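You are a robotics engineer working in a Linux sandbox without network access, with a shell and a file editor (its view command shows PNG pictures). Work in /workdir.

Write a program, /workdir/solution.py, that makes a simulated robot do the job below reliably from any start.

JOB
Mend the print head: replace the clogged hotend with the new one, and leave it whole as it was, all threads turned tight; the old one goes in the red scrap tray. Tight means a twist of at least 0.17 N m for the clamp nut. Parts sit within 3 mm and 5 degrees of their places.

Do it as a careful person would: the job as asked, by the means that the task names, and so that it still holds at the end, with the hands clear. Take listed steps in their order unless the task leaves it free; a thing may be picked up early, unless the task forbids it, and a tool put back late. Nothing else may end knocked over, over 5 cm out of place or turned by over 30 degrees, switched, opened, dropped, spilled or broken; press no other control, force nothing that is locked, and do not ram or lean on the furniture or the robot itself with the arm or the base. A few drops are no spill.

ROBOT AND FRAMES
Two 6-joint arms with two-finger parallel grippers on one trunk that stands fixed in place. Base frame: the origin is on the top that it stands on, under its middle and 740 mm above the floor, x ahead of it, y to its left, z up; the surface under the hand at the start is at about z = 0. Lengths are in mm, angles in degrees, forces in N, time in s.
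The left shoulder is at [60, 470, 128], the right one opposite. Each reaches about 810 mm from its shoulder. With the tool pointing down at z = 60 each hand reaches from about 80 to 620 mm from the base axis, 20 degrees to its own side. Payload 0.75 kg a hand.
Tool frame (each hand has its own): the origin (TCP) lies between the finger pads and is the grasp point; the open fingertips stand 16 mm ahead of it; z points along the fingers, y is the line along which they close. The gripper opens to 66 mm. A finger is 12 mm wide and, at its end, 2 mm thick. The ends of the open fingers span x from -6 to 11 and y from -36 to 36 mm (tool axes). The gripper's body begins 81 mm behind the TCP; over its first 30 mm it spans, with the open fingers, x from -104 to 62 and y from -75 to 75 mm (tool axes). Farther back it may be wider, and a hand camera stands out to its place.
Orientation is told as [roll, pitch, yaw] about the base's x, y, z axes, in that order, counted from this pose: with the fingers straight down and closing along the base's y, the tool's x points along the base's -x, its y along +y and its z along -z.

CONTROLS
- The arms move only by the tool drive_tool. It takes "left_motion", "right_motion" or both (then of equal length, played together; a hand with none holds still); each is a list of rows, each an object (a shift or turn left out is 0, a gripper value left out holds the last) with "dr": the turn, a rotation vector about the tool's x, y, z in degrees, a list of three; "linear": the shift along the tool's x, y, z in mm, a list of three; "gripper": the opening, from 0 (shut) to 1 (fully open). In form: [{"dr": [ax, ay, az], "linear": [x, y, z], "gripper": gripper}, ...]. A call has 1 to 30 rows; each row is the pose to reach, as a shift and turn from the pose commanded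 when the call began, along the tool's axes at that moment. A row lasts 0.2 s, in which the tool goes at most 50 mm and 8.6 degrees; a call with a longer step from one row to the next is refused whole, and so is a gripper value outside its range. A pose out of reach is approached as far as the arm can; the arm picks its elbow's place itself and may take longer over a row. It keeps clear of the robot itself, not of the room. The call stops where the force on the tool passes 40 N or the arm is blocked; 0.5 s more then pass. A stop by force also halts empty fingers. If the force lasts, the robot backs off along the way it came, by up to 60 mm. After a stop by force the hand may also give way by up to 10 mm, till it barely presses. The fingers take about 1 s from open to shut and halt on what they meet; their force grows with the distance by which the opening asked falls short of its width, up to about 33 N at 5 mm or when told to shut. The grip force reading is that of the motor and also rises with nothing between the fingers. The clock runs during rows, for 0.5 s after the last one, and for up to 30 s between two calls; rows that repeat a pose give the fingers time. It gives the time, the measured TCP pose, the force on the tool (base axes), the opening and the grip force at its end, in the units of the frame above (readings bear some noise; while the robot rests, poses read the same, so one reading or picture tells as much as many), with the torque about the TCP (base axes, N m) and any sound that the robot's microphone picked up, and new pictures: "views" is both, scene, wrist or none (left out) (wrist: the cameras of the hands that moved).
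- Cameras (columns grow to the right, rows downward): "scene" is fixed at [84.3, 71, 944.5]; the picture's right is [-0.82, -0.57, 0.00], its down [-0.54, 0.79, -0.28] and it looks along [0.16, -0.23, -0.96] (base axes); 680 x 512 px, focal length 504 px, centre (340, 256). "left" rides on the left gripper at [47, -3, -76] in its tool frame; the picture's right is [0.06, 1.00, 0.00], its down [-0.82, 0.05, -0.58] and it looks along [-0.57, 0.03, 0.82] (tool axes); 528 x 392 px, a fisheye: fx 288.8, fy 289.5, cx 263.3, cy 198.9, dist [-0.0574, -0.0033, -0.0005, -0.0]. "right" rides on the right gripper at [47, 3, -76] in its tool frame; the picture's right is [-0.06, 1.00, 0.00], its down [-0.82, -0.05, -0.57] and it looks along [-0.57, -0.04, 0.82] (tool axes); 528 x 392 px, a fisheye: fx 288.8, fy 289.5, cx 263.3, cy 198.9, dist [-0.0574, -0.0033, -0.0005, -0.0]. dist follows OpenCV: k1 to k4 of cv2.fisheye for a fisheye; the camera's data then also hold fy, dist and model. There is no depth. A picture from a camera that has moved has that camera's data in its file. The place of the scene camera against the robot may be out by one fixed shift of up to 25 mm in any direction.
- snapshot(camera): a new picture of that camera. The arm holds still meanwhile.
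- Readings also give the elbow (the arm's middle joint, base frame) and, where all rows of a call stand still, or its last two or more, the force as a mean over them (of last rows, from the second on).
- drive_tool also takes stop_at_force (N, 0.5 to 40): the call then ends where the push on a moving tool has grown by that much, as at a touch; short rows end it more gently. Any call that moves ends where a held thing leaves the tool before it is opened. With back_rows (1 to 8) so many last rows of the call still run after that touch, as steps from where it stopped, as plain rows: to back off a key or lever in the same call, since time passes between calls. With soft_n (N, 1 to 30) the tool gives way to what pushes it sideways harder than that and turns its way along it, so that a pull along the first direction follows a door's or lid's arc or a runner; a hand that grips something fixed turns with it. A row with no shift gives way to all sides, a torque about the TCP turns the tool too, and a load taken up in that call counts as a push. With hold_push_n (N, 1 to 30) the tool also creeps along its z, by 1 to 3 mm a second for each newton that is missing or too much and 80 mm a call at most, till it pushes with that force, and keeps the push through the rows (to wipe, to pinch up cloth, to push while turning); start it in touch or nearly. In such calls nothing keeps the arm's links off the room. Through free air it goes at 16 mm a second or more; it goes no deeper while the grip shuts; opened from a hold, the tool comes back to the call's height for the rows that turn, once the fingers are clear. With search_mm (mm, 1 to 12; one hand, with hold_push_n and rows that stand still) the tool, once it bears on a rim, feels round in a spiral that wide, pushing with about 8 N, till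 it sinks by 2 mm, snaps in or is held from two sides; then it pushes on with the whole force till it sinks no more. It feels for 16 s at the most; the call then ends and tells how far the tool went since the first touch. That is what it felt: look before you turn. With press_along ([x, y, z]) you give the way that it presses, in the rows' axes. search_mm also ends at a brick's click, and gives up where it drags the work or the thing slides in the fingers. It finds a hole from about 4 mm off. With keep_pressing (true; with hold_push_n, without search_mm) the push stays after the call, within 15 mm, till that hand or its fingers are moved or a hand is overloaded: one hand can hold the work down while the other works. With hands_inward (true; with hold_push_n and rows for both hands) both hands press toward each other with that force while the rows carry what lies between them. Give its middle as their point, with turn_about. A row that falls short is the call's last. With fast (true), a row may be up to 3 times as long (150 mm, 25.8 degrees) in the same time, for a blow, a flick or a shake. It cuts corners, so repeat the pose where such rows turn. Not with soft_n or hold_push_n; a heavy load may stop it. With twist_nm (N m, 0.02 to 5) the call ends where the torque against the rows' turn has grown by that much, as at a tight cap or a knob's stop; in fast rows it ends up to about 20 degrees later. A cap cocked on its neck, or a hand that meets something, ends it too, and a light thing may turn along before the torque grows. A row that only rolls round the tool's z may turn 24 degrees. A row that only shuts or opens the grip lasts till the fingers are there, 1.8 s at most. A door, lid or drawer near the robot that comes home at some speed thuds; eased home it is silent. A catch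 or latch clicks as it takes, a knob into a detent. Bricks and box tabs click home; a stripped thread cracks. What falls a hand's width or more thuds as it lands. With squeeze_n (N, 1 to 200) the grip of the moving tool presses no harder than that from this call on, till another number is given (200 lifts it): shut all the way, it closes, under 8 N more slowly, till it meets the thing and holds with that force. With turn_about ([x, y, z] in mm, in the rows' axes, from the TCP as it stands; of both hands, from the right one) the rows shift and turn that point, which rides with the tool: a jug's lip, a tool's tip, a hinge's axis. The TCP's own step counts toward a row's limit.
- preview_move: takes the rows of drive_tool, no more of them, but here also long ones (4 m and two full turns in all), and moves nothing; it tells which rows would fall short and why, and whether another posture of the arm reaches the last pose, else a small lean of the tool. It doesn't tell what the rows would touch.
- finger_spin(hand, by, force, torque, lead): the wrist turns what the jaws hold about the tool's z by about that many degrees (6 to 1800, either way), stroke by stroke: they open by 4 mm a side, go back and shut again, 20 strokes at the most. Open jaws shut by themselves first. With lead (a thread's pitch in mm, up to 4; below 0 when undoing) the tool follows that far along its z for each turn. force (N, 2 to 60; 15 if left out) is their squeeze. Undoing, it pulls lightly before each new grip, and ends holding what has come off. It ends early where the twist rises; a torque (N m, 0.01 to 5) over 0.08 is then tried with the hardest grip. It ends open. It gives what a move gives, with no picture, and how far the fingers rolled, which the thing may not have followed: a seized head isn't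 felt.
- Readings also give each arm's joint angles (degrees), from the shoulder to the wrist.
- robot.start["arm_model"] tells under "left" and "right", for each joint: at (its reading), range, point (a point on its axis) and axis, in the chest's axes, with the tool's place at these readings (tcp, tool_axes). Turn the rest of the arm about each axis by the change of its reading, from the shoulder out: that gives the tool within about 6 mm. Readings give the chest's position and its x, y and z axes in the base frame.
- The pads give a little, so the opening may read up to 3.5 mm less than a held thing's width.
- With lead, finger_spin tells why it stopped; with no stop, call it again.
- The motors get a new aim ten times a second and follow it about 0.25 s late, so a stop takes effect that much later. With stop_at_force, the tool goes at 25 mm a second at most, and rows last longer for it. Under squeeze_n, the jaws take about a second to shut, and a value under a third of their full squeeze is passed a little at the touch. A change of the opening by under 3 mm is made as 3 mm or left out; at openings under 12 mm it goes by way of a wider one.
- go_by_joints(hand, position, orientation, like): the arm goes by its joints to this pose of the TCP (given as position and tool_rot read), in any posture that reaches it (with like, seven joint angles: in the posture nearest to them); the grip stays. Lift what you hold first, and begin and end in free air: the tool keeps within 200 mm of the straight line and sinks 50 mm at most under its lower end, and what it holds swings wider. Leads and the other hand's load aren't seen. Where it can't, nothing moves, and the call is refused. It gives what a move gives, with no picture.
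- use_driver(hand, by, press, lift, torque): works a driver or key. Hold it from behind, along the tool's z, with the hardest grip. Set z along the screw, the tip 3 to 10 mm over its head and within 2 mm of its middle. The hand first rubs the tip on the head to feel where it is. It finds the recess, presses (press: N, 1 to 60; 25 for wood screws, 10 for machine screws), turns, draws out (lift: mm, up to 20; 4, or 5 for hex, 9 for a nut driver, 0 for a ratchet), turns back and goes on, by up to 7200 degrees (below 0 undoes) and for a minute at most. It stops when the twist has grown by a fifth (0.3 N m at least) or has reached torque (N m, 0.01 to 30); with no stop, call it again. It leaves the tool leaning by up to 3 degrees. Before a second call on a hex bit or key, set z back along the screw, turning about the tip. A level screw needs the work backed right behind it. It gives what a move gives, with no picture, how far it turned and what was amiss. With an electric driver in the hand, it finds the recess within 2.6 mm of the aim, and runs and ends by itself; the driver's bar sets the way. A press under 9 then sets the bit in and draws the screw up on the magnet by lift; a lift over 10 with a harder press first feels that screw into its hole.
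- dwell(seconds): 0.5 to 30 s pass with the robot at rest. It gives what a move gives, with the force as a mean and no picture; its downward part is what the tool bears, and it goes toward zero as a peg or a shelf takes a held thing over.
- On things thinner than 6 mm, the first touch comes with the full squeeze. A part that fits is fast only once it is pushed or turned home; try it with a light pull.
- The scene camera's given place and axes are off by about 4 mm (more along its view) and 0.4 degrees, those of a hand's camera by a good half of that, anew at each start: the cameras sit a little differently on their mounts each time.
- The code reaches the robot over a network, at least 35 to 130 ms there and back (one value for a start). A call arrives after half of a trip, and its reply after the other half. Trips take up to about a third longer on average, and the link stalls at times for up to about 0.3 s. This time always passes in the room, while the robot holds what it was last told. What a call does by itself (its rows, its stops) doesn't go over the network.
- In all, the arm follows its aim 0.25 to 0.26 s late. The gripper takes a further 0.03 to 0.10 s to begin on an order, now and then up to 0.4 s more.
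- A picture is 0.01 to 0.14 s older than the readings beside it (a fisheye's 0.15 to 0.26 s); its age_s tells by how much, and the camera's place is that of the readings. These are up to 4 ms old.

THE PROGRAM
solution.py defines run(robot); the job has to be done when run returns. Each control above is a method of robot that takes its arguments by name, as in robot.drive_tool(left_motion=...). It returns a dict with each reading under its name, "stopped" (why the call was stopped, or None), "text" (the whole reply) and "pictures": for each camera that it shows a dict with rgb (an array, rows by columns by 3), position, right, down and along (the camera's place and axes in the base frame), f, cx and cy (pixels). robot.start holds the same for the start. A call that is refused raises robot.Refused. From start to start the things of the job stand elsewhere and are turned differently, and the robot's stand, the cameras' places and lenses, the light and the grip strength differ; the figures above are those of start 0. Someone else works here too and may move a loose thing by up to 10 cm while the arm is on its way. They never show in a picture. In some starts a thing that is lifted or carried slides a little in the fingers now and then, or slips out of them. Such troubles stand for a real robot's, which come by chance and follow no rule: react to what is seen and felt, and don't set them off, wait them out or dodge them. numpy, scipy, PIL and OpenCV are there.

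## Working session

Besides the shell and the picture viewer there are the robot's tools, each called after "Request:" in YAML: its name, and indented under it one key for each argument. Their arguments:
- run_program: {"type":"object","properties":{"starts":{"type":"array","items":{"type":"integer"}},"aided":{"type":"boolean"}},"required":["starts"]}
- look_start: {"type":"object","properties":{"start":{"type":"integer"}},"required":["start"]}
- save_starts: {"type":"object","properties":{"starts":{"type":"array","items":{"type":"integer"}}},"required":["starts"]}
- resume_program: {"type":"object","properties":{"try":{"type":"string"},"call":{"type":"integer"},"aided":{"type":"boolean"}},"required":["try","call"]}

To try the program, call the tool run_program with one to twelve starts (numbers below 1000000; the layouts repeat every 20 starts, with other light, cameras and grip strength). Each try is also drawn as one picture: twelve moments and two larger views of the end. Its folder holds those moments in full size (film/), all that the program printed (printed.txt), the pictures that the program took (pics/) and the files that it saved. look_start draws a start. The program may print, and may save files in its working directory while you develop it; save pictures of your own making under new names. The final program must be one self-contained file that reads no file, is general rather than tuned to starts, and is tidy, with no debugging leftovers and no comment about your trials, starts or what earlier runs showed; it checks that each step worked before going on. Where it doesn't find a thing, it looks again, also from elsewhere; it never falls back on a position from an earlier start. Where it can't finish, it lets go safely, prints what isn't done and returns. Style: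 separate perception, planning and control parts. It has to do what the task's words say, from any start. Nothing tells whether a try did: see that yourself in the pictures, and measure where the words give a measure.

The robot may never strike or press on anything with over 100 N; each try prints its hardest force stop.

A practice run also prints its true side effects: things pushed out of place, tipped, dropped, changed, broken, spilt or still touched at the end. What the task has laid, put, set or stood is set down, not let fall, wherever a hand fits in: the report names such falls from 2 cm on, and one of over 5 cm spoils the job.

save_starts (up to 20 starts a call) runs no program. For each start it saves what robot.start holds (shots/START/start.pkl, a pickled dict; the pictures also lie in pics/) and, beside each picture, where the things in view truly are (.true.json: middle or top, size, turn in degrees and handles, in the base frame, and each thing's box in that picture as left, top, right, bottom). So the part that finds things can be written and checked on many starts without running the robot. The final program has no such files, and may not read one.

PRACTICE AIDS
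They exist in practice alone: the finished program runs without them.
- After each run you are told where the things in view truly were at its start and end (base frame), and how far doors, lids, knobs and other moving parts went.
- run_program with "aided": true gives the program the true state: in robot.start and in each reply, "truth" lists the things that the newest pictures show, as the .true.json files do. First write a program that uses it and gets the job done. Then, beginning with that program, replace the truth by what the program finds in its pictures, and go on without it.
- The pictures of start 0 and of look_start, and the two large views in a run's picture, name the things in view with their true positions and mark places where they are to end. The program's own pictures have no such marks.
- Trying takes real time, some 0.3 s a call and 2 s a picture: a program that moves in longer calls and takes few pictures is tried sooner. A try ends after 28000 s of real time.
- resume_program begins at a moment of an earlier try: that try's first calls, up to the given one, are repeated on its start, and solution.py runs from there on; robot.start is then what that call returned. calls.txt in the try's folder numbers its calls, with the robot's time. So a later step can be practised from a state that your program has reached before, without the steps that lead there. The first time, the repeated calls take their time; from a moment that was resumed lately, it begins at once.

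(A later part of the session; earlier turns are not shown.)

```bash
cd /workdir && cat src/h_job.py
```

```text
# =============================================================================
# Control: finding, taking and putting things
# =============================================================================


class Handling:
    """Both hands at the bench."""

    def __init__(self, robot):
        self.robot, self.bench = robot, Bench()
        self.right, self.left = Hand(robot, "right", self.bench), Hand(robot, "left", self.bench)
        self.hands = {"right": self.right, "left": self.left}
        self.models = {side: hand.model for side, hand in self.hands.items()}
        self.move = self.kit_pose = None

    def survey(self):
        """With the hands out of the way, find the kit and the loose things in the scene camera's picture."""
        self.left.rest()
        self.right.rest()
        picture = self.robot.snapshot(camera="scene")["pictures"]["scene"]
        view = View(picture, colour_balance(picture["rgb"]))
        kit = sighting(view, self.bench.kit_as_built(), self.kit_pose, KIT.slack, [])
        if not kit:
            raise Setback("the repair kit is not in the scene camera's picture")
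        self.kit_pose = kit.pose
        for model in self.models.values():
            model.place_kit(shift(*kit.pose[:2, 3]) @ turn(z=heading(kit.pose[:3, 0])))
        view.pose = inverse(kit.pose) @ view.pose
        keep_scene(picture, view)  #DEV
        for part in LOOSE_THINGS:
            if part is TRAY or self.bench.whereabouts(part) == "bench" or part not in (*self.bench.poses, *self.bench.lost):
                if part.sight > view.pose[2, 3]:
                    self.spot(view, part)

    def spot(self, view, part, slack=None):
        """Look for the part where it was and, in doubt, in the whole view; tell whether it was seen."""
        others = self.bench.things(part) + [(ROBOT_STAND, inverse(self.right.model.frame))]
        guess = self.bench.poses.get(part)
        fit = sighting(view, part, guess, slack or part.slack, others, doubted=part in self.bench.lost)
        if fit:
            self.bench.poses[part] = fit.pose if guess is None else nearest_twin(part, fit.pose, guess)
            dbg("  spot", part.name, fit.merit, fit.support, to_vector(self.bench.poses[part]))  #DEV
            keep_fit(part, fit)  #DEV
        else: dbg("  NOT SPOTTED", part.name)  #DEV
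        return bool(fit)

    def confirm(self, hand, part):
        """See from the hand how the part lies; forget its place if it is not there."""
        expected = self.bench.whereabouts(part)
        if not self.spot(hand.look(), part):
            self.bench.lose(part, self.bench.poses[part])
        if self.bench.whereabouts(part) != expected:
            raise Setback(f"the {part.name} is not where it was expected")

    def use(self, side):
        """Make the other hand give way, and bring this one to the kit."""
        hand, other = (self.right, self.left) if side == "right" else (self.left, self.right)
        if not self.bench.helping_hand:
            other.rest()
        if hand.resting:
            hand.arrive()
        return hand

    def find(self, part):
        """Where the part's place is not known, look for it with each hand's camera, from where it was last outward."""
        last = self.bench.lost.get(part, np.eye(4))[:2, 3]
        places = [last - (10, 0), last + (-50, 25), last + (20, -25), *product((-200, -100, 0, 80), range(-300, 301, 150))]
        for hand, place in product(self.hands.values(), sorted(places, key=lambda place: norm(place - last))):
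            if part in self.bench.poses:
                return
            goal = shift(*place, 90 if norm(place) < 130 else 75) @ FINGERS_DOWN
            if place[1] * hand.outward > -160 and hand.model.reaches(goal):
                self.use(hand.side)
                with suppress(Setback):
                    hand.travel(goal)
                self.spot(hand.look(), part)
        if part not in self.bench.poses:
            raise Setback(f"the {part.name} is nowhere to be seen")

    def reach(self, part, plan):
        """Bring open fingers round the part, planning the move anew from each closer look; give the hand."""
        move = plan(self.models, self.bench, part)
        for _ in range(5):
            if not move:
                self.bench.lose(part, self.bench.poses[part])
                raise Setback(f"no hand can get at the {part.name}")
            hand = self.use(move.side)
            dbg("reach", part.name, move.side, to_vector(move.pose @ move.grip @ FINGERS_DOWN), "to", to_vector(move.target @ move.grip @ FINGERS_DOWN))  #DEV
            hand.set_fingers(66)
            hand.travel(viewpoint(move.pose @ move.grip))
            self.confirm(hand, part)
            earlier, move = move, plan(self.models, self.bench, part)
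            if not move and gap(self.bench.poses[part], earlier.pose)[0] < 4:
                move = replace(earlier, pose=nearest_twin(part, self.bench.poses[part], earlier.pose))
            if move and move.side == earlier.side and gap(move.pose, earlier.pose)[0] < 10:
                break
        else:
            raise Setback(f"the {part.name} does not stay where it is seen")
        hand.set_fingers(opening_for(part, move.grip))
        hand.travel(move.pose @ move.grip @ STAND_OFF)
        self.spot(hand.look(), part, (1.5, 1.5, 1.5, 2, 2, 2))
        pose = nearest_twin(part, self.bench.poses[part], move.pose)
        if gap(pose, move.pose)[0] > 8:
            raise Setback(f"the {part.name} has moved")
        hand.settle(pose @ move.grip @ shift(z=-24), across=1.2, height=3, angle=1.5)
        hand.go(pose @ move.grip @ shift(z=-1), step=8)
        hand.settle(pose @ move.grip, across=0.6, height=1.0, tries=6)
        self.move = replace(move, pose=pose)
        return hand

    def grasp(self, part, plan):
        hand = self.reach(part, plan)
        hand.close_on(part, self.move.pose)
        return hand

    def set_down(self, hand, target):
        """Set what the hand holds down on the target below it, let go, and see where it lies."""
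        hand.go(shift(z=6) @ target @ hand.grip, step=10)
        hand.settle(shift(z=5) @ target @ hand.grip, across=2, height=1.5, tries=4)
        hand.lower(target @ hand.grip, beyond=12)
        self.release(hand)

    def release(self, hand):
        hand.check_hold()
        part = hand.held
        hand.let_go()
        hand.withdraw()
        self.confirm(hand, part)

    def park(self, hand, first):
        """Stand what the hand holds on the first spot, or on the next one that is seen to be free."""
        part, stance = hand.held, turn(*turn_of(first))
        taken = []
        for spot in [first] + free_spots(self.right.model, self.bench, part, stance, first[:2, 3]):
            if any(gap(spot, other)[0] < 45 for other in taken):
                continue
            if room_for_hand(hand.model, self.bench, part, shift(z=1.5) @ spot, hand.grip) < 8:
                continue
            hand.travel(shift(z=35) @ spot @ hand.grip @ shift(x=25))
            view = hand.look_at_load()
            if is_bare(view, part, spot, self.bench.things(KIT) + [(part.shape, hand.load_pose)]):
                hand.travel(shift(z=25) @ spot @ hand.grip)
                return self.set_down(hand, spot)
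            dbg("  spot taken", spot[:3, 3])  #DEV
            taken.append(spot)
        raise Setback(f"there is no free spot for the {part.name}")

    def clear_hands(self):
        """Put down whatever the hands still hold, and take them out of the way."""
        for hand in self.hands.values():
            with suppress(Setback):
                hand.check_hold()
                if hand.held and not is_mounted(hand.held, hand.load_pose):
                    self.park(hand, self.move.pose if self.move.target is hand.held.seat else self.move.target)
            with suppress(Setback):
                hand.check_hold()
                if hand.held:
                    hand.lower(hand.pose, beyond=hand.pose[2, 3])
            with suppress(Setback):
                if hand.held:
                    hand.let_go()
                hand.rest()


# =============================================================================
# Control: the repair
# =============================================================================

WRIST_STROKE = 165.0                                # degrees to either side
STROKE_RISE = THREAD_PITCH * WRIST_STROKE / 180
NUT_PAD = (0.0, 0.0, 12.0)
TIGHT, TIGHT_AIM = 0.20, 0.27                       # N m; the job asks for 0.17 at least
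MOST_SETBACKS, MOST_TASKS = 15, 40


class Repair(Handling):
    """Does the tasks that are left one by one; after a setback it surveys the bench anew."""

    def carry_out(self):
        actions = {"take off": self.take_off, "scrap": self.scrap, "fit": self.fit}
        setbacks, surveyed = 0, False
        for _ in range(MOST_TASKS):
            try:
                if not surveyed or not tasks_left(self.bench):
                    self.survey()
                    surveyed = True
                for part in LOOSE_THINGS:
                    self.find(part)
                if not tasks_left(self.bench):
                    break
                action, part = tasks_left(self.bench)[0]
                save_state(self, _); dbg("== TASK", action, part.name)  #DEV
                actions[action](part)
            except Setback as setback:
                print(f"Setback: {setback}.")
                dbg("SETBACK", setback)  #DEV
                setbacks, surveyed = setbacks + 1, False
                self.clear_hands()
                if setbacks >= MOST_SETBACKS:
                    break
        self.clear_hands()

    def take_off(self, part):
        mounted = is_mounted(part, self.bench.poses[part])
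        self.bench.fastened.discard(part)
        if mounted and part is SHROUD:
            self.pull_shroud()
        elif mounted and part is NUT:
            self.unscrew_nut()
        else:
            self.grasp(part, plan_removal)
        hand = self.hands[self.move.side]
        hand.lift(max(part.entry + 8, 15))
        self.park(hand, self.move.target)

    def pull_shroud(self):
        """Pull the shroud off its pegs, while the shut left fingers press on the motor from the side."""
        left, right, tip = self.use("left"), self.right, (3.7, 0, 16)
        press = shift(*MOTOR_TOP) @ turn(z=45) @ turn(y=48) @ turn(z=-45) @ FINGERS_DOWN @ inverse(shift(*tip))
        aside, near = shift(20, 60, 70) @ press, shift(8, 8, 30) @ press
        left.go(aside)
        left.set_fingers(0)
        try:
            self.bench.helping_hand = [(GRIPPER_BODY, press), (fingers(0), press)]
            left.go(near)
            left.look()
            left.go(shift(z=12) @ press, step=10)
            left.look()
            left.settle(shift(z=9) @ press, tip, across=1, height=1.5, tries=5)
            if abs(left.lower(press, 8, tip)) > 5:
                raise Setback("the left fingers did not come down on the motor")
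            for force in (9, 18, 26):
                left.push(left.pose, force, tip)
            self.grasp(SHROUD, plan_unmounting)
            start = right.pose
            for force in range(4, 35, 3):
                right.push(start, -force)
                if right.height_over(start) > SHROUD.entry - 2:
                    break
            else:
                right.relax()
                raise Setback("the fan shroud does not come off")
            right.go(shift(z=16) @ start, free=False)
        finally:
            self.bench.helping_hand = []
            left.relax()
            left.go(near, aside, step=15)
            left.rest()

    def grip_nut(self, wrist):
        """With the open fingers round the nut, wind the wrist to this angle and grip; give the nut's level."""
        hand = self.right
        hand.roll(wrist)
        self.spot(hand.look(), NUT, (0.3, 0.3, 1.5, 1, 1, 10))
        if not is_mounted(NUT, self.bench.poses[NUT]):
            raise Setback("the clamp nut is not on its stud")
        nut = at_level(NUT.seat, self.bench.poses[NUT][2, 3]) @ turn(z=heading(-hand.pose[:3, 0]))
        hand.settle(nut @ NUT.grips[0], NUT_PAD, across=0.5, tries=6)
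        hand.close_on(NUT, nut)
        return nut[2, 3]

    def unscrew_nut(self):
        hand, levels = self.reach(NUT, plan_unmounting), np.zeros(0)
        for _ in range(12):
            levels = np.append(levels[-2:], self.grip_nut(WRIST_STROKE)) + STROKE_RISE
            if len(levels) == 1:
                hand.push(hand.pose, 10, NUT_PAD)
                hand.roll(WRIST_STROKE - 50, step=6)
                hand.relax()
            hand.roll(-WRIST_STROKE, STROKE_RISE)
            if np.median(levels) > THREAD_END + 0.3:
                on_stud = hand.pose
                hand.go(shift(z=4.5) @ on_stud, step=2, free=False)
                hand.look_at_load()
                dbg("nut level", hand.load_pose[2, 3], hand.height_over(on_stud), hand.force)  #DEV
                if hand.load_pose[2, 3] > THREAD_END + 1.7:
                    return
                hand.lower(on_stud, 1, NUT_PAD)
            hand.let_go()
        raise Setback("the clamp nut does not come off")

    def scrap(self, part):
        hand = self.fetch(part, plan_scrapping)
        hand.travel(shift(z=50) @ tray_spot(self.bench) @ hand.grip @ shift(x=40))
        if not self.spot(hand.look_at_load(), TRAY):
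            raise Setback("the scrap tray is not where it was seen")
        hand.travel(shift(z=30) @ tray_spot(self.bench) @ hand.grip)
        self.set_down(hand, tray_spot(self.bench))

    def fetch(self, part, plan):
        """Lift the part in a grip that suits the plan; where there is none, lay the part handier first."""
        def plan_or_relay(*state):
            return plan(*state) or plan_relaying(*state)

        for _ in range(5):
            hand = self.grasp(part, plan_or_relay)
            hand.lift(25)
            if not self.move.interim:
                return hand
            self.park(hand, self.move.target)
        raise Setback(f"the {part.name} does not come to lie handily")

    def fit(self, part):
        if part is NUT:
            return self.fit_nut()
        hand = self.fetch(part, plan_fitting)
        hand.sounds.clear()
        self.insert(part, 3.5 if part is SHROUD else 1.5)
        if part is SHROUD:
            self.press_home(part)
        self.release(hand)
        dbg("FITTED", part.name, difference(self.bench.poses[part], seat_for(part, self.bench.poses[part])))  #DEV

    def insert(self, part, depth):
        """Lower the part in the right hand toward its seat, till it is less than depth above it."""
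        hand = self.right
        hand.travel(shift(z=part.entry + 6) @ seat_for(part, hand.load_pose if part is NUT else part.seat) @ hand.grip)
        for offset in ((0, 0), (0, 0), (-0.5, 0), (0.5, 0), (0, 0.7), (0, -0.7), (-1, 0), (1, 0)):
            for height, across in ((4, 1.0), (2.5, 0.4)):
                if not hand.look_at_load().sees_kit:
                    raise Setback("the print head is not made out")
                if not suits_seat(hand.model, self.bench, part, hand.grip):
                    raise Setback(f"the {part.name} has slid too far in the fingers")
                goal, middle = shift(*offset) @ seat_for(part, hand.load_pose) @ hand.grip, inverse(hand.grip)[:3, 3]
                hand.settle(shift(z=part.entry + height) @ goal, middle, across, height=1.2)
            hand.lower(goal, 4, middle)
            hand.look_at_load()
            dbg("inserted", part.name, hand.height_over(goal), difference(hand.load_pose, seat_for(part, hand.load_pose)))  #DEV
            if (hand.height_over(goal) + hand.load_pose[2, 3] - part.seat[2, 3]) / 2 < depth:
                return
            hand.lift(part.entry + 4 - hand.height_over(goal))
        raise Setback(f"the {part.name} does not go into its place")

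    def press_home(self, part):
        """Press harder and harder till the part is heard to snap in."""
        hand = self.right
        for force in range(8, 38, 4):
            hand.push(seat_for(part, hand.load_pose) @ hand.grip, force, inverse(hand.grip)[:3, 3])
            if any("snap" in sound or "click" in sound for sound in hand.sounds):
                return self.bench.fastened.add(part)
        raise Setback(f"the {part.name} does not snap in")

    def fit_nut(self):
        """Start the nut on its stud, unless it is there already, and turn it down till it is tight."""
        hand = self.right
        if is_mounted(NUT, self.bench.poses[NUT]):
            self.reach(NUT, plan_fitting)
            self.grip_nut(-WRIST_STROKE)
        else:
            self.fetch(NUT, plan_fitting)
            hand.travel(shift(z=20) @ NUT.seat @ hand.grip)
            hand.roll(-WRIST_STROKE + 3, step=8)
            self.insert(NUT, NUT.entry - 0.5)
        for _ in range(12):
            hand.push(hand.pose, 5, NUT_PAD)
            hand.roll(WRIST_STROKE, -STROKE_RISE, step=8, twist_nm=0.1)
            dbg("   stroke", hand.joints[5], hand.torque, hand.force)  #DEV
            if hand.joints[5] < WRIST_STROKE - 30:
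                hand.push(hand.pose, 10, NUT_PAD)
                if hand.twist(hand.joints[5] + 30, TIGHT_AIM) > TIGHT:
                    break
            hand.let_go()
            self.grip_nut(-WRIST_STROKE)
        else:
            self.release(hand)
            return self.take_off(NUT)
        self.bench.fastened.add(NUT)
        self.release(hand)
        if not self.bench.is_home(NUT):
            self.take_off(NUT)


def run(robot):
    trace("start", start=robot.start)  #DEV
    repair = Repair(robot)
    repair.carry_out()
    left = [f"{action} the {part.name}" for action, part in tasks_left(repair.bench)]
    print("Not done: " + ", ".join(left) + "." if left else "The print head is mended.")
```

```bash
cd /workdir && cat src/g_control.py
```

```text
# =============================================================================
# Control: one soft arm
# =============================================================================

PLAY = np.array([0.1, 0.18, 0.3, 0.15, 0.2, 0.05])       # degrees by which friction holds each joint back
PLAY_BY_REACH = np.array([0, 1.25e-3, 0, 0, 0, 0])       # and more for each mm that the arm reaches out
STIFFNESS = np.array([1.1, 5.0, 4.0, 0.65, 1.6, 0.12])   # N m for each degree that a joint trails
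WRIST_FRICTION = 0.04                                    # N m that the wrist reads when it turns freely
BENT_ELBOW = 40.0                                        # degrees from which the hand can rise straight up
DRAWN_IN = np.array([0, -0.8, 1, 0, -0.2, 0])            # how the joints turn to bring a stretched arm up and back
FINGERTIPS = (3.0, 0.0, 13.0)


class Arm:
    """Moves one hand to true poses in the work frame.

    Each joint trails its command by a sag, which is learnt on the way (lag), and by its friction,
    which turns with the direction of travel (PLAY). Both are added to the commands.
    """

    def __init__(self, robot, side):
        self.robot, self.side = robot, side
        self.model = ArmModel(robot.start, side)
        self.chain = self.model.chain
        self.sounds = []
        self._read(robot.start)
        self.command, self.lag = self.joints.copy(), np.zeros(6)

    def _read(self, reply):
        self.reply = reply  #DEV
        told = shift(*reply[self.side + "_position"])
        told[:3, :3] = Rotation.from_euler("xyz", reply[self.side + "_tool_rot"], degrees=True).as_matrix()
        coarse = np.array(reply[self.side + "_joint angles"])[JOINTS]
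        fine = self.chain.joints(told @ FINGERS_DOWN, coarse)
        self.joints = coarse if fine is None else fine
        self.opening = reply[self.side + "_gripper_width"]
        self.force = np.array(reply[self.side + "_contact_force"])
        self.torque = np.array(reply[self.side + "_wrist_torque"])
        if reply.get("heard"):
            self.sounds.append(reply["heard"])

    @property
    def pose(self):
        return self.model.pose(self.joints)

    def height_over(self, pose):
        return carry(self.pose, FINGERTIPS)[2] - carry(pose, FINGERTIPS)[2]

    def drive(self, commands, opening=None, free=True, **options):
        """Play joint commands as rows, or till a twist stops them; free says that the hand should touch nothing."""
        rows = [self.command]
        for command in commands:
            distance, angle = gap(self.chain.pose(rows[-1]), self.chain.pose(command))
            count = int(max(distance / 45, angle / (23 if options.get("fast") else 8.2))) + 1
            rows += list(np.linspace(rows[-1], command, count + 1)[1:])
        size = 7 if options.get("fast") else 20
        for first in range(1, len(rows), size):
            batch = rows[first:first + size]
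            origin = inverse(self.chain.pose(self.command))
            steps = [to_vector(origin @ self.chain.pose(command)).tolist() for command in batch]
            motion = [{"linear": step[:3], "dr": step[3:]} for step in steps]
            if opening is not None:
                motion[0]["gripper"] = float(np.clip(opening / 66, 0, 1))
            reply = self.robot.drive_tool(**{self.side + "_motion": motion}, **options)
            self._read(reply)
            trace("drive", side=self.side, cmd=batch[-1], q=self.joints, pose=self.pose, reply=reply)  #DEV
            if reply.get("heard") or reply["stopped"]: dbg("!!", reply["time"], reply.get("heard"), reply["stopped"])  #DEV
            if any("out of reach" in key for key in reply):
                self.command = self.joints + self.lag
                raise Setback(f"the {self.side} arm fell short")
            if reply["stopped"]:
                self.command = self.joints.copy()
                if "twist_nm" in options and norm(self.force) < 30:
                    return
                raise Setback(f"the {self.side} arm was stopped: {reply['stopped']}")
            self.command = batch[-1]
            if free and self.force[2] > 10:
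                self.relax()
                raise Setback(f"the {self.side} hand met something")

    def follow(self, path, free=True):
        """Drive through these joint angles, and learn the lag from where the joints end."""
        play = PLAY + PLAY_BY_REACH * norm(self.chain.pose(self.joints)[:2, 3] - self.chain.points[0, :2])
        before, drag, commands = self.joints, 0.0, []
        for joints, change in zip(path, np.diff([before, *path], axis=0)):
            slowness = np.clip(1.4 - 0.6 * np.abs(change), 0, 1)
            drag = np.where(change == 0, drag, play * slowness * np.clip(change / 0.03, -1, 1))
            commands.append(joints + self.lag + drag)
        self.drive(commands, free=free)
        if free or abs(self.force[2]) < 3:
            lead = self.command - self.joints
            self.lag = self.lag + np.where(np.abs(self.joints - before) > 0.12, 0.5 * (path[-1] - self.joints), 0)
            self.lag = np.clip(self.lag, lead - 1.2 * play, lead + 1.2 * play) if free else self.lag

    def _joints_for(self, pose):
        joints = self.model.joints(pose, self.joints)
        if joints is None:
            raise Setback(f"a pose is out of the {self.side} arm's reach")
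        return joints

    def go(self, *poses, step=30.0, free=True):
        """Move straight from pose to pose, by step mm a row."""
        path = [self.joints]
        for pose in poses:
            line = self.model.line(path[-1], pose, step)
            if line is None:
                raise Setback(f"a pose is out of the {self.side} arm's reach")
            path += line + line[-1:]
        self.follow(path[1:], free)

    def _nudge(self, pose, point, across, height, angle, free=True):
        """One short step that brings the point toward its place in the pose, with as few joints as will do."""
        change, main = self._joints_for(pose) - self.joints, [0, 1, 4]
        if gap(pose, self.pose)[1] < angle and np.abs(change[2:4]).max() < angle:
            rates = np.array([carry(self.model.pose(self.joints + 0.1 * axis), point) - carry(self.pose, point)
                              for axis in np.eye(6)[main]]) / 0.1
            fine = np.linalg.solve(rates.T, carry(pose, point) - carry(self.pose, point))
            change = np.zeros(6)
            change[main] = np.where(np.abs(fine) * norm(rates) > 0.6 * np.array([across, height, across]), fine, 0)
        else:
            change[np.abs(change) < [0.05, 0.08, 0.15, 0.15, 0.15, 0.2]] = 0
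        self.follow([self.joints + (0.8 if free else 1.0) * change], free)

    def settle(self, pose, point=FINGERTIPS, across=0.4, height=0.7, angle=0.8, tries=10):
        """Nudge the joints till this point of the tool is where the pose has it."""
        for _ in range(tries):
            miss = difference(pose @ shift(*point), self.pose @ shift(*point))
            if norm(miss[:2]) < across and abs(miss[2]) < height and norm(miss[3:]) < angle:
                break
            self._nudge(pose, point, across, height, angle)
        dbg("   settle", _, difference(pose @ shift(*point), self.pose @ shift(*point)))  #DEV

    def lower(self, pose, beyond, point=FINGERTIPS):
        """Go straight down toward the pose, and at most so far beyond it, till something bears the hand."""
        aim, unloaded = self.height_over(pose), max(self.force[2], 0.0)
        while aim > -beyond and self.height_over(pose) - aim < 5 and self.force[2] < unloaded + 4.5:
            aim = max(min(aim - 1.5, self.height_over(pose) - 2.5), -beyond)
            self._nudge(shift(z=aim) @ pose, point, across=0.6, height=0.0, angle=1.5, free=False)
            dbg("   lower", aim, difference(self.pose @ shift(*point), pose @ shift(*point)), self.force)  #DEV
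        return self.height_over(pose)

    def push(self, pose, force, point=FINGERTIPS):
        """Keep over this pose, at the present height, and bear down with this force; below zero it pulls up."""
        joints = self._joints_for(shift(z=self.height_over(pose)) @ pose)
        tool, rates, _ = self.chain.solve(joints)
        load = np.array([0.0, 0.0, -force])
        torques = (np.degrees(rates[:3].T @ load) + rates[3:].T @ np.cross(tool[:3, :3] @ point, load)) / 1000
        command = joints + self.lag + torques / STIFFNESS
        self.drive([(self.command + command) / 2, command], free=False)
        dbg("   push", force, difference(self.pose @ shift(*point), pose @ shift(*point)), self.force)  #DEV

    def relax(self):
        """Stop bearing on anything, without moving."""
        self.drive([self.joints + self.lag] * 2, free=False)

    def set_fingers(self, opening):
        self.drive([self.command] * 2, opening, free=False)

    def roll(self, wrist, rise=0.0, step=22.0, **options):
        """Turn the wrist alone to this angle, by step degrees a row, while the hand rises."""
        end = self.chain.joints(shift(z=rise) @ self.chain.pose(self.command), self.command)
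        end[5] = wrist
        count = int(abs(wrist - self.command[5]) / step) + 1
        self.drive([*np.linspace(self.command, end, count + 1)[1:], end], free=False, fast=step > 8, **options)

    def twist(self, wrist, torque):
        """Turn the wrist on in short steps, at most to this angle, till it meets this torque; give the most it met."""
        readings = [0.0]
        while self.command[5] < wrist and np.mean(readings[-2:]) < torque:
            self.roll(self.command[5] + 2, step=8)
            readings.append(self.torque[2] - WRIST_FRICTION)
        dbg("   twist", self.command[5], self.joints[5], np.array(readings), self.force)  #DEV
        return np.convolve(readings, [0.5, 0.5]).max()


class Hand(Arm):
    """An arm with its camera and what it holds."""

    def __init__(self, robot, side, bench):
        super().__init__(robot, side)
        self.bench, self.outward = bench, 1 if side == "left" else -1
        picture = self._picture()
        self.balance = colour_balance(picture["rgb"])
        self.mount = inverse(self.chain.pose(self.joints)) @ View(picture).told
        self.calibrated = self.resting = False
        self.held = self.grip = None

    @property
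    def load_pose(self):
        return self.pose @ inverse(self.grip)

    def _picture(self):
        reply = self.robot.snapshot(camera=self.side)
        self.shot = reply  #DEV
        return reply["pictures"][self.side]

    def travel(self, goal):
        """Go to the goal over whatever stands in the way."""
        points = hand_points(round(self.opening))
        if self.held:
            points = np.vstack([points, carry(inverse(self.grip), self.held.shape.skin)])
        route = plan_route(self.model, self.bench, self.joints, goal, points)
        self.resting = False
        self.go(*route)

    def rest(self):
        """Go up, and aside to where the arm hides nothing."""
        if not self.resting:
            shoulder = self.chain.points[0]
            goal = inverse(self.model.frame) @ shift(shoulder[0] + 200, shoulder[1], 230) @ FINGERS_DOWN
            if self.joints[2] < BENT_ELBOW:
                bend = (BENT_ELBOW + 5 - self.joints[2]) * DRAWN_IN
                self.follow(list(np.linspace(self.joints, self.joints + bend, 7)[1:]), free=False)
            self.go(at_level(self.pose, max(self.pose[2, 3], 105)), goal, step=45)
            self.resting = True

    def arrive(self):
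        """Come from the rest to the kit, and learn from the pictures how camera and hand truly stand."""
        self.travel(shift(-20, 50 * self.outward, 130) @ FINGERS_DOWN)
        self.look()
        for x, y in () if self.calibrated else ((15, 105), (50, 180), (20, 240)):
            self.go(shift(x, y * self.outward, 105) @ FINGERS_DOWN)
            views = {}
            for opening in (44, 66):
                self.set_fingers(opening)
                picture = self._picture()
                self.balance = colour_balance(picture["rgb"])
                views[self.opening] = View(picture, self.balance)
            mount = fit_mount(views, self.mount)
            if mount is not None:
                self.mount, self.calibrated = mount, True
                break
        self.set_fingers(66)
        for y, z in ((35, 110), (70, 150), (20, 150)):
            self.go(shift(-25, y * self.outward, z) @ FINGERS_DOWN)
            if self.look().sees_kit and self.calibrated:
                return
        raise Setback(f"the {self.side} camera does not make out the kit and its fingers")

    def look(self):
        """A view from the hand; where it shows the print head or the cradles, these set the hand's pose right."""
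        view = View(self._picture(), self.balance)
        view.pose = self.pose @ self.mount
        view.mask_out(fingers(round(self.opening)), self.pose)
        others = self.bench.things(KIT)
        if self.held:
            others.append((self.held.shape, self.load_pose))
        landmarks = share_in_view(view, CARRIAGE, np.eye(4)) > 0.2 or share_in_view(view, CRADLES, np.eye(4), others) > 0.4
        fit = landmarks and fit_kit(view, self.pose, others)
        view.sees_kit = bool(fit)
        if fit:
            self.model.correct(self.joints, fit)
            view.pose = self.pose @ self.mount
            dbg("  look", self.side, len(PICS), "t", self.reply["time"], fit.merit, fit.support, fit.state)  #DEV
        else: dbg("  look", self.side, len(PICS), "t", self.reply["time"], "no kit")  #DEV
        keep_view(self, view)  #DEV
        return view

    def look_at_load(self):
        """Look, and see how the held part sits in the fingers."""
        view = self.look()
        self.check_hold()
        guess, pivot = self.load_pose, self.pose @ shift(*FINGERTIPS)
        roll, spin = 8 if self.held in (OLD, NEW) else 0.7, 10 if self.held is NUT else 0.7
        fit, slid = (fit_near(view, self.held, guess, slack, self.bench.things(), pivot)
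                     for slack in ((2, 0.3, 2, roll, 5, spin), (5, 1, 5, 10, 15, 12)))
        if slid and (not fit or slid.merit > 1.12 * fit.merit):
            dbg("  SLID", fit and fit.merit, slid.merit, slid.state)  #DEV
            fit = slid
        if not fit:
            raise Setback(f"the {self.held.name} is not made out between the fingers")
        self.grip = inverse(fit.pose) @ self.pose
        dbg("  load", fit.merit, fit.support, fit.state)  #DEV
        keep_fit(self.held, fit)  #DEV
        return view

    def close_on(self, part, pose):
        """Grip the part, which has this pose."""
        grip = inverse(pose) @ self.pose
        self.set_fingers(0 if part is NUT else width_in(part, grip) - 9)
        dbg("  closed", part.name, self.opening, width_in(part, grip))  #DEV
        if abs(self.opening + 1 - width_in(part, grip)) > 4:
            self.set_fingers(opening_for(part, grip))
            raise Setback(f"the fingers missed the {part.name}")
        self.held, self.grip, self.gripped = part, grip, self.opening
        self.bench.take(part)

    def check_hold(self):
        if self.held and self.opening < self.gripped - 4:
            self.bench.lose(self.held, self.load_pose)
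            part, self.held = self.held, None
            raise Setback(f"the {part.name} slipped out of the fingers")

    def lift(self, height):
        """Raise the held part straight up, and see how it is held."""
        start = self.pose
        for rise in np.arange(6, height, 8):
            self.go(shift(z=rise) @ start, step=4, free=False)
            dbg("   lift", rise, difference(self.pose, start), self.force)  #DEV
            if self.force[2] < -12:
                raise Setback(f"the {self.held.name} does not come free")
        self.go(shift(z=height) @ start, step=8)
        self.look_at_load()

    def let_go(self):
        self.relax()
        self.set_fingers(opening_for(self.held, self.grip))
        self.bench.poses[self.held], self.held = self.load_pose, None

    def withdraw(self):
        """Draw the open fingers back from what they held, to where the camera sees it."""
        back = self.pose @ shift(z=-18)
        self.go(back, step=10)
        self.travel(viewpoint(back @ shift(z=18)))
```

```bash
cd /workdir && cat src/f_planning.py
```

```text
# =============================================================================
# Planning: reach, room, routes and grips
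# =============================================================================

JOINTS = [0, 1, 3, 4, 5, 6]
STAND_OFF = shift(z=-26)


class Setback(Exception):
    """A step went wrong; it may be tried again."""


class Chain:
    """An arm's kinematics, in the base frame."""

    def __init__(self, start, side):
        model = start["arm_model"][side]
        chest = shift(*start["chest position"])
        chest[:3, :3] = np.array(start["chest axes"]).T
        self.zero = np.array(model["at"])[JOINTS]
        self.limits = np.array(model["range"])[JOINTS]
        self.points = carry(chest, model["point"])[JOINTS]
        self.axes = unit(np.array(model["axis"])[JOINTS] @ chest[:3, :3].T)
        tool = shift(*model["tcp"])
        tool[:3, :3] = Rotation.from_matrix(np.array(model["tool_axes"]).T).as_matrix()
        self.tool = chest @ tool

    def solve(self, joints):
        """The tool's pose, its rates per degree of each joint, and a point on each joint."""
        link, points, axes = np.eye(4), [], []
        for point, axis, angle in zip(self.points, self.axes, joints - self.zero):
            points.append(carry(link, point))
            axes.append(link[:3, :3] @ axis)
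            link = link @ shift(*point) @ turn(*(axis * angle)) @ shift(*-point)
        tool, points, axes = link @ self.tool, np.array(points), np.array(axes)
        return tool, np.vstack([np.radians(np.cross(axes, tool[:3, 3] - points)).T, axes.T]), points

    def pose(self, joints):
        return self.solve(joints)[0]

    def allows(self, joints, margin):
        return ((joints > self.limits[:, 0] + margin) & (joints < self.limits[:, 1] - margin)).all()

    def joints(self, pose, near):
        """The joint angles for a pose, nearest to the given ones; None where there are none."""
        joints = np.array(near, float)
        for _ in range(25):
            tool, rates, _ = self.solve(joints)
            miss = difference(pose, tool)
            if np.abs(miss).max() < 1e-3:
                return joints
            step = np.linalg.solve(rates.T @ rates + 1e-4 * np.eye(6), rates.T @ miss)
            joints += step * min(1.0, 25 / np.abs(step).max())
        return None


class ArmModel:
    """Where an arm truly is in the work frame.

    Each joint's reading is off by a slowly changing angle, and the kit may be nudged on the table.
    A Kalman filter keeps track of both, from the hand's pictures of the kit.
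    """

    def __init__(self, start, side):
        self.chain = Chain(start, side)
        self.surveyed = np.eye(4)
        self.errors = np.zeros(9)
        self.spread = np.diag(np.square([1.5, 1, 1, 2, 2, 2, 20, 20, 2]))
        self.corrected_at = self.chain.zero

    @property
    def frame(self):
        """The work frame in the base frame."""
        return shift(*self.errors[6:8]) @ self.surveyed @ turn(z=self.errors[8])

    def place_kit(self, frame):
        """Begin anew from a rough pose of the kit."""
        self.surveyed, self.errors[6:] = frame, 0
        self.spread[6:], self.spread[:, 6:] = 0, 0
        self.spread[6:, 6:] = np.diag(np.square([20, 20, 2]))

    def pose(self, joints):
        return inverse(self.frame) @ self.chain.pose(joints + self.errors[:6])

    def correct(self, joints, fit):
        """Take in a fit of the kit about the tool."""
        seen = inverse(fit.pose) @ self.pose(joints)
        axes = np.kron(np.eye(2), (self.frame @ seen)[:3, :3])
        noise = axes @ fit.spread @ axes.T + 0.05 ** 2 * np.eye(6)
        travel = np.abs(joints - self.corrected_at) @ [1, 1, 1, 0.5, 0.5, 0.1]
        drift = np.array([1, 1, 1, 3, 3, 3]) * (1e-3 + 5e-4 * travel)
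        nudge = np.array([1, 1, 0.1]) * (0.1 + max(0.0, norm(fit.state[:3]) - 1.5 - 0.05 * travel) ** 2)
        spread, before = self.spread + np.diag(np.r_[drift, nudge]), self.errors
        for _ in range(3):
            tool, rates, _ = self.chain.solve(joints + self.errors[:6])
            lever = np.radians(np.cross([0, 0, 1], tool[:3, 3] - self.frame[:3, 3]))
            rates = np.c_[rates, -np.eye(6)[:, :2], -np.r_[lever, 0, 0, 1]]
            gain = spread @ rates.T @ np.linalg.inv(rates @ spread @ rates.T + noise)
            self.errors = before + gain @ (difference(self.frame @ seen, tool) + rates @ (self.errors - before))
        self.spread, self.corrected_at = spread - gain @ rates @ spread, joints

    def joints(self, pose, near=None):
        """The joint readings at which the tool truly has this pose; None where there are none."""
        goal = self.frame @ pose
        if near is None:
            bearing = heading(goal[:3, 3] - self.chain.points[0]) * self.chain.axes[0, 2]
            near = np.array([bearing, 15.0, 90.0, 0.0, 75.0, 0.0])
            tool, rates, _ = self.chain.solve(near)
            near[5] = difference(goal, tool)[5] * np.sign(rates[5, 5])
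        joints = self.chain.joints(goal, near + self.errors[:6])
        if joints is not None and self.chain.allows(wrap(joints - self.errors[:6]), margin=(1, 1, 20, 1, 1, 1)):
            return wrap(joints - self.errors[:6])
        return None

    def is_easy(self, joints, spare=0.0):
        """Whether these joint angles keep off their limits, and the forearm off the camera's pole."""
        if joints is None or not self.chain.allows(joints, margin=(6, 6, 26 + spare, 6, 6, 8)):
            return False
        elbow, _, wrist = self.chain.solve(joints + self.errors[:6])[2][2:5]
        return norm(np.linspace(elbow, wrist, 20)[:, None] - np.linspace(*POLE, 40)).min() > 75 + spare

    def reaches(self, pose):
        return self.is_easy(self.joints(pose), spare=10.0)

    def line(self, start, goal, step):
        """Joint angles that take the TCP straight from these joint angles to the goal; None if it cannot."""
        begin = self.pose(start)
        distance, angle = gap(begin, goal)
        end = self.joints(goal, start if angle < 30 else None)
        if end is None:
            return None
        count = int(max(distance / step, np.abs(end - start).max() / 7.5)) + 1
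        path = []
        for share in np.arange(1, count + 1) / count:
            between = start + share * (end - start)
            pose = self.pose(between)
            pose[:3, 3] = begin[:3, 3] + share * (goal[:3, 3] - begin[:3, 3])
            path.append(self.joints(pose, between))
        return None if any(joints is None for joints in path) else path


def hand_points(opening):
    return np.vstack([fingers(opening).skin, GRIPPER_BODY.skin])


def clearance(points, things, enough=30.0):
    """The least distance from the points to the things; below zero where one is inside."""
    least = enough
    for shape, pose in things:
        local = carry(inverse(pose), points)
        local = local[local[:, 2] < shape.corners[:, 2].max() + least]
        for solid in shape.solids:
            near = local[norm(local - solid.middle) < solid.radius + max(least, 0)]
            if len(near):
                least = min(least, (near @ solid.normals.T - solid.offsets).max(1).min())
    return least


def obstacles(model, bench, *but):
    fixed = [(FIXTURES, np.eye(4)), (BEHIND_BOARD, np.eye(4)), (ROBOT_STAND, inverse(model.frame))]
    return fixed + bench.helping_hand + bench.things(KIT, *but)


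def plan_route(model, bench, joints, goal, points):
    """Poses that lead to the goal: straight up, across at the lowest clear level, straight down.

    points are those of the hand and its load, in the tool's frame.
    """
    start = model.pose(joints)
    things = obstacles(model, bench) + [(GROUND, np.eye(4))]
    detours = [[], [shift(x=-start[0, 3]) @ start, shift(x=-goal[0, 3]) @ goal]]
    for margin, detour, rise in product((11.0, 3.0), detours, (0, 6, 12, 18, 24, 32, 40, 50, 65, 85, 125)):
        level = min(start[2, 3], goal[2, 3]) + rise
        corners = [at_level(pose, max(pose[2, 3], level)) for pose in (start, *detour, goal)]
        path = [model.joints(corners[0], joints)]
        for corner in corners[1:]:
            if path[-1] is not None:
                path += model.line(path[-1], corner, 12) or [None]
        if path[-1] is None or not all(map(model.is_easy, path[3:-2])):
            continue
        if clearance(np.vstack([carry(model.pose(step), points) for step in path]), things, margin) >= margin:
            return corners + [goal]
    raise Setback("there is no clear way for the hand")


@dataclass
class Move:
    """One hand takes a part from pose to target; an interim target is only a parking spot."""

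    side: str
    part: Part
    pose: np.ndarray
    grip: np.ndarray
    target: np.ndarray
    interim: bool = False


def width_in(part, grip):
    return np.ptp(carry(inverse(grip), part.shape.corners)[:, 1])


def opening_for(part, grip):
    return min(66, round(width_in(part, grip)) + 11)


def viewpoint(tool):
    """Where the hand's camera sees well what this tool pose would grip."""
    return shift(z=42) @ tool @ shift(x=15)


def room_for_hand(model, bench, part, pose, grip):
    """How far the open hand keeps from other things in this grip; below zero where it cannot grip so."""
    tool = pose @ grip
    points = carry(tool, hand_points(opening_for(part, grip)))
    sunk = min(0.0, clearance(carry(pose, part.shape.corners), [(GROUND, np.eye(4))]))
    if clearance(points, [(GROUND, np.eye(4))]) - sunk < 0.3:
        return -1.0
    things = obstacles(model, bench, part)
    body = np.vstack([carry(stage, GRIPPER_BODY.skin) for stage in (viewpoint(tool), tool @ STAND_OFF)])
    room = min(clearance(points, things), clearance(body, things) - 4)
    return room if room < 0 or model.reaches(tool) and model.reaches(shift(z=15) @ viewpoint(tool)) else -1.0


def slant(tool):
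    return tilt_of(tool @ FINGERS_DOWN)


def plan_move(models, bench, part, choice, targets, spare=0.0):
    """The easiest way for one of the arms to take the part to one of the targets; None if there is none.

    The targets are all turned alike; spare is the room that the hand needs there.
    """
    options = []
    for rank, grip in enumerate(choice):
        there = slant(targets[0] @ grip)
        for twin in part.twins if there < 48 else []:
            pose = bench.poses[part] @ twin
            here, askew = slant(pose @ grip), abs(90 - angle_between((pose @ grip)[:3, 1], (0, 0, 1)))
            if here < 48 and askew < 27:
                cost = here ** 2 + there ** 2 + askew ** 2 + gap(pose, targets[0])[1] + 600 * rank / len(choice)
                options += [(cost + 300 * (side == "left"), side, pose, grip) for side in models]
    options.sort(key=lambda option: option[0])
    rooms = {}
    for least, (index, (_, side, pose, grip)) in product((4.0, 1.5, 0.0), enumerate(options)):
        if index not in rooms:
            rooms[index] = room_for_hand(models[side], bench, part, pose, grip)
        for target in targets if rooms[index] >= least else []:
            if room_for_hand(models[side], bench, part, target, grip) >= spare:
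                return Move(side, part, pose, grip, target)
    return None


def free_spots(model, bench, part, stance, near):
    """Poses on the bare board that this arm reaches, the nearest first."""
    places = sorted(product(range(-40, 111, 10), range(-260, 261, 10)), key=lambda place: norm(np.subtract(place, near)))
    things = obstacles(model, bench, part)
    poses = (laid(part, stance, x, y) for x, y in places if abs(y) > 60)
    spots = (pose for pose in poses if clearance(carry(pose, part.shape.skin) * (1, 1, 0) + (0, 0, 12), things) > 16
             and model.reaches(viewpoint(shift(*pose[:3, 3]) @ part.grips[0])))
    return list(islice(spots, 80))


def plan_fitting(models, bench, part):
    """How the right hand takes the part straight to its seat."""
    return plan_move({"right": models["right"]}, bench, part, part.grips, [part.seat])


def suits_seat(model, bench, part, grip):
    """Whether the part can be fitted in this grip; the nut has to sit on the wrist's axis."""
    if part is NUT:
        return slant(grip) < 4.5 and norm(carry(inverse(grip), (0, 0, 4))[:2]) < 2.2
    return room_for_hand(model, bench, part, part.seat, grip) > -0.5


def tipping_spots(models, bench, part, stance, spots):
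    """Those spots where the part, in this stance, can be gripped for a quarter turn toward upright."""
    nearer = [other for other in part.stances if tilt_of(other) < tilt_of(stance) - 45]
    holds = [(model, twin, grip) for model, twin, grip in product(models.values(), part.twins, part.loose_grips)
             if slant(stance @ twin @ grip) < 46 and any(slant(other @ grip) < 46 for other in nearer)]
    return [spot for spot in spots
            if not nearer or any(room_for_hand(model, bench, part, spot @ twin, grip) > 10 for model, twin, grip in holds)]


def plan_parking(models, bench, part, choice):
    """How a hand stands the part on a free spot: upright if one grip allows it, else ready to be tipped further."""
    pose = bench.poses[part]
    stances = [turn(z=yaw) @ stance for stance in part.stances if tilt_of(stance) < tilt_of(pose) + 45
               for yaw in (0, 45, -45, 90, -90, 135, -135, 180)]
    for stance in stances:
        spots = free_spots(models["right"], bench, part, stance, (0, 80 if pose[1, 3] > 45 else -80))
        spots = tipping_spots(models, bench, part, stance, spots)
        move = spots and plan_move(models, bench, part, choice, spots, spare=10.0)
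        if move:
            return replace(move, interim=True)
    return None


def plan_unmounting(models, bench, part):
    return plan_parking({"right": models["right"]}, bench, part, part.grips)


def plan_relaying(models, bench, part):
    return plan_parking(models, bench, part, part.loose_grips)


def plan_removal(models, bench, part):
    return plan_unmounting(models, bench, part) or plan_relaying(models, bench, part)


def tray_spot(bench):
    """The old hotend's pose in the middle of the scrap tray."""
    x, y, z = bench.poses[TRAY][:3, 3]
    return shift(x, y, z + TRAY_FLOOR + 11)


def plan_scrapping(models, bench, part):
    return plan_move(models, bench, part, part.grips, [tray_spot(bench)])


def tasks_left(bench):
    """What is still to do, in order, as (action, part)."""
    unfitted = [NEW, CLAMP, NUT, SHROUD]
    while unfitted and bench.whereabouts(unfitted[0]) == "head" and bench.is_home(unfitted[0]):
        unfitted.pop(0)
    in_the_way = [part for part in unfitted[1:] or unfitted if bench.whereabouts(part) == "head"]
    scrap = [] if bench.whereabouts(OLD) == "tray" else [("scrap", OLD)]
    return [("take off", part) for part in reversed(in_the_way)] + scrap + [("fit", part) for part in unfitted]
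```

```bash
cd /workdir && head -60 runs/031_start144/dbg.txt | cut -c1-220; ls runs/031_start144
```

```text
      merits [0.53 0.12 0.53 0.1  0.53 0.53]
      merits [0.54 0.54 0.54 0.54 0.53 0.54 0.54 0.54 0.54]
      merits [0.53 0.54]
      merits [0.54]
      merits [0.54]
      merits [0.54]
  scene 0
      merits [0.02 0.04 0.06 0.07 0.07 0.07]
      merits []
      merits []
      merits []
      merits []
  NOT SPOTTED scrap tray
      merits [0.23 0.46 0.47]
      merits [0.47 0.47 0.47 0.47 0.47 0.47 0.47 0.47 0.47]
      merits [0.21 0.49 0.49]
      merits [0.49 0.49 0.49 0.49 0.49 0.49 0.49 0.49 0.49]
      merits [0.25 0.45 0.44]
      merits [0.45 0.45 0.45 0.45 0.45 0.45 0.45 0.45 0.45]
      merits [0.47 0.47 0.49 0.49 0.45 0.45]
      merits [0.49]
      merits [0.49]
      merits [0.49]
  spot new hotend 0.49 34.11 [-46.07 158.21  20.23  23.94   4.96  22.8 ]
      merits [0.48 0.48 0.16 0.48 0.48 0.48 0.15 0.06 0.13 0.48]
  look right 1 t 17.70 0.48 283.38 [-11.54  11.55   1.17   1.53  -0.9    3.89]
mount 0.57 [-2.37 -0.8   0.76  0.01 -0.    0.02]
mount 0.61 [-2.36 -0.7   0.46  0.03 -0.01  0.01]
      merits [0.58 0.58 0.58 0.58 0.58 0.58 0.58 0.58 0.27 0.58]
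  look right 2 t 29.90 0.58 350.06 [ 1.87  3.75 -1.22  0.03 -0.21  0.03]
      merits [0.57 0.57 0.57 0.57 0.57 0.13 0.57 0.57 0.57 0.57]
  look right 3 t 33.80 0.57 283.87 [ 3.34  1.88  0.27  0.19 -0.04  0.02]
      merits [0.39 0.39 0.2  0.39 0.27 0.39]
      merits []
      merits []
      merits []
      merits []
  NOT SPOTTED scrap tray
  look right 4 t 38.20 0.62 380.37 [-0.21 -0.31 -0.12  0.02 -0.08  0.01]
      merits [0.32 0.39 0.4  0.4  0.4  0.4 ]
      merits []
      merits []
      merits []
      merits []
  NOT SPOTTED scrap tray
  look right 5 t 41.40 0.58 224.27 [-0.73  1.16 -0.89  0.48  0.41  0.17]
      merits [0.45 0.45 0.23 0.2  0.34 0.39]
      merits [0.46 0.19 0.36 0.18 0.45 0.44 0.45]
      merits [0.45 0.46]
      merits [0.46]
      merits [0.46]
      merits [0.46]
  spot scrap tray 0.46 29.03 [ -10.41 -190.11    8.96   -0.32   -0.02   -0.4 ]
state 0 t 41.40
== TASK take off fan shroud
      merits [0.51 0.18 0.51 0.51 0.17 0.51 0.08 0.06 0.14 0.51]
  look left 6 t 51.60 0.51 410.35 [-7.05 19.6   1.11  0.75  1.31  0.15]
mount 0.79 [ 1.2   1.77 -0.04  0.12 -0.16 -0.03]
mount 0.81 [ 1.2   1.85 -0.25  0.14 -0.17 -0.01]
      merits [0.04 0.04 0.02 0.02 0.02 0.02 0.02 0.01 0.02 0.04]
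calls.txt
dbg.txt
film
film.png
pics
printed.txt
solution.py
trace.pkl
```

```bash
cd /workdir && grep -v merits runs/031_start144/dbg.txt | cut -c1-200 | head -70; cat dev/drives.py; cat dev/debug.py
```

```text
  scene 0
  NOT SPOTTED scrap tray
  spot new hotend 0.49 34.11 [-46.07 158.21  20.23  23.94   4.96  22.8 ]
  look right 1 t 17.70 0.48 283.38 [-11.54  11.55   1.17   1.53  -0.9    3.89]
mount 0.57 [-2.37 -0.8   0.76  0.01 -0.    0.02]
mount 0.61 [-2.36 -0.7   0.46  0.03 -0.01  0.01]
  look right 2 t 29.90 0.58 350.06 [ 1.87  3.75 -1.22  0.03 -0.21  0.03]
  look right 3 t 33.80 0.57 283.87 [ 3.34  1.88  0.27  0.19 -0.04  0.02]
  NOT SPOTTED scrap tray
  look right 4 t 38.20 0.62 380.37 [-0.21 -0.31 -0.12  0.02 -0.08  0.01]
  NOT SPOTTED scrap tray
  look right 5 t 41.40 0.58 224.27 [-0.73  1.16 -0.89  0.48  0.41  0.17]
  spot scrap tray 0.46 29.03 [ -10.41 -190.11    8.96   -0.32   -0.02   -0.4 ]
state 0 t 41.40
== TASK take off fan shroud
  look left 6 t 51.60 0.51 410.35 [-7.05 19.6   1.11  0.75  1.31  0.15]
mount 0.79 [ 1.2   1.77 -0.04  0.12 -0.16 -0.03]
mount 0.81 [ 1.2   1.85 -0.25  0.14 -0.17 -0.01]
  look left 7 t 64.40 no kit
  look left 8 t 67.90 no kit
SETBACK a pose is out of the left arm's reach
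  scene 9
  NOT SPOTTED scrap tray
  spot new hotend 0.51 33.33 [-46.14 158.31  20.23  17.73   4.08  22.35]
state 1 t 74.00
== TASK take off fan shroud
  look left 10 t 83.50 no kit
SETBACK a pose is out of the left arm's reach
  scene 11
  NOT SPOTTED scrap tray
  spot new hotend 0.51 33.90 [-46.11 158.34  20.2   16.02   3.77  22.36]
state 2 t 92.10
== TASK take off fan shroud
  look left 12 t 101.40 no kit
SETBACK a pose is out of the left arm's reach
  scene 13
  NOT SPOTTED scrap tray
  spot new hotend 0.52 33.96 [-46.09 158.33  20.15  16.02   3.77  22.26]
state 3 t 110.00
== TASK take off fan shroud
  look left 14 t 119.30 no kit
SETBACK a pose is out of the left arm's reach
  scene 15
  NOT SPOTTED scrap tray
  spot new hotend 0.51 33.92 [-46.09 158.38  20.13  15.76   3.73  22.29]
state 4 t 128.20
== TASK take off fan shroud
  look left 16 t 137.40 no kit
SETBACK a pose is out of the left arm's reach
  scene 17
  NOT SPOTTED scrap tray
  spot new hotend 0.51 33.84 [-46.07 158.42  20.11  15.66   3.73  22.34]
state 5 t 146.10
== TASK take off fan shroud
  look left 18 t 155.40 no kit
SETBACK a pose is out of the left arm's reach
  scene 19
  NOT SPOTTED scrap tray
  spot new hotend 0.52 33.91 [-46.05 158.44  20.07  15.8    3.71  22.32]
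state 6 t 164.30
== TASK take off fan shroud
  look left 20 t 173.80 no kit
SETBACK a pose is out of the left arm's reach
  scene 21
  NOT SPOTTED scrap tray
  spot new hotend 0.52 33.92 [-46.05 158.5   20.05  15.72   3.71  22.46]
state 7 t 182.70
== TASK take off fan shroud
  look left 22 t 192.20 no kit
SETBACK a pose is out of the left arm's reach
exec(open('/workdir/dev/lib.py').read())
for t in load(runname(sys.argv[1])):
    if t['kind']=='drive' and float(sys.argv[2])<=t['reply']['time']<=float(sys.argv[3]):
        r,s=t['reply'],t['side']
        print(' '.join(f"{r['time']} {s[0]} {to_vector(t['pose']@FINGERS_DOWN).round(1)} F{r[s+'_contact_force']} w{r[s+'_gripper_width']} lead{(t['cmd']-t['q']).round(2)}".split()))
import pickle, time as _time
np.set_printoptions(precision=2, suppress=True, linewidth=200)
_log = None
PICS = []
def trace(kind, **data):
    global _log
    if _log is None: _log = open('trace.pkl', 'wb')
    if 'reply' in data: data['reply'] = {k: v for k, v in data['reply'].items() if k not in ('pictures', 'arm_model')}
    pickle.dump(dict(kind=kind, **data), _log); _log.flush()
def dbg(*a):
    with open('dbg.txt', 'a') as f: print(*[('%.2f' % x if isinstance(x, (float, np.floating)) else np.array(x) if isinstance(x, tuple) else x) for x in a], file=f)
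def keep_view(h, view):
    PICS.append(1)
    trace('pic', tag='', side=h.side, pic=h.shot['pictures'][h.side], bal=h.balance, mount=h.mount, w=h.opening, cam=view.pose, q=h.joints,
          parts={p.name: T for p, T in h.bench.poses.items()}, held=h.held and (h.held.name, h.pose @ inverse(h.grip)), truth=h.shot.get('truth'))
def keep_scene(pic, view):
    dbg('  scene', len(PICS)); PICS.append(1)
    trace('pic', tag='scene', side='scene', pic=pic, bal=colour_balance(pic['rgb']), mount=None, cam=view.pose, parts={'repair kit': np.eye(4)}, held=None)
def keep_fit(part, fit): trace('fit', name=part.name, pose=fit.pose, n=len(PICS) - 1)
def save_state(job, n):
    hs = {}
    for s, h in job.hands.items():
        d = {k: v for k, v in h.__dict__.items() if k not in ('robot', 'bench', 'model', 'chain', 'held', 'reply', 'shot')}
        hs[s] = (d, {k: v for k, v in h.model.__dict__.items() if k != 'chain'}, h.held and h.held.name)
    t = max(h.reply['time'] for h in job.hands.values())
    trace('state', n=n, t=t, hands=hs, poses={p.name: T for p, T in job.bench.poses.items()}); dbg('state', n, 't', t)
def load_state(robot, run, n):
    T = []
    with open(f'/workdir/runs/{run}/trace.pkl', 'rb') as f:
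        try:
            while True: T.append(pickle.load(f))
        except EOFError: pass
    st = [t for t in T if t['kind'] == 'state' and t['n'] == n][-1]
    robot.start['arm_model'] = [t for t in T if t['kind'] == 'start'][0]['start']['arm_model']
    trace('start', start=robot.start)
    job = Repair(robot); P = {p.name: p for p in (KIT, TRAY, SHROUD, NUT, CLAMP, OLD, NEW)}
    job.bench.poses = {P[k]: v for k, v in st['poses'].items()}
    for s, (d, m, held) in st['hands'].items():
        h = job.hands[s]; h.__dict__.update(d); h.model.__dict__.update(m); h.held = P.get(held)
    return job
```

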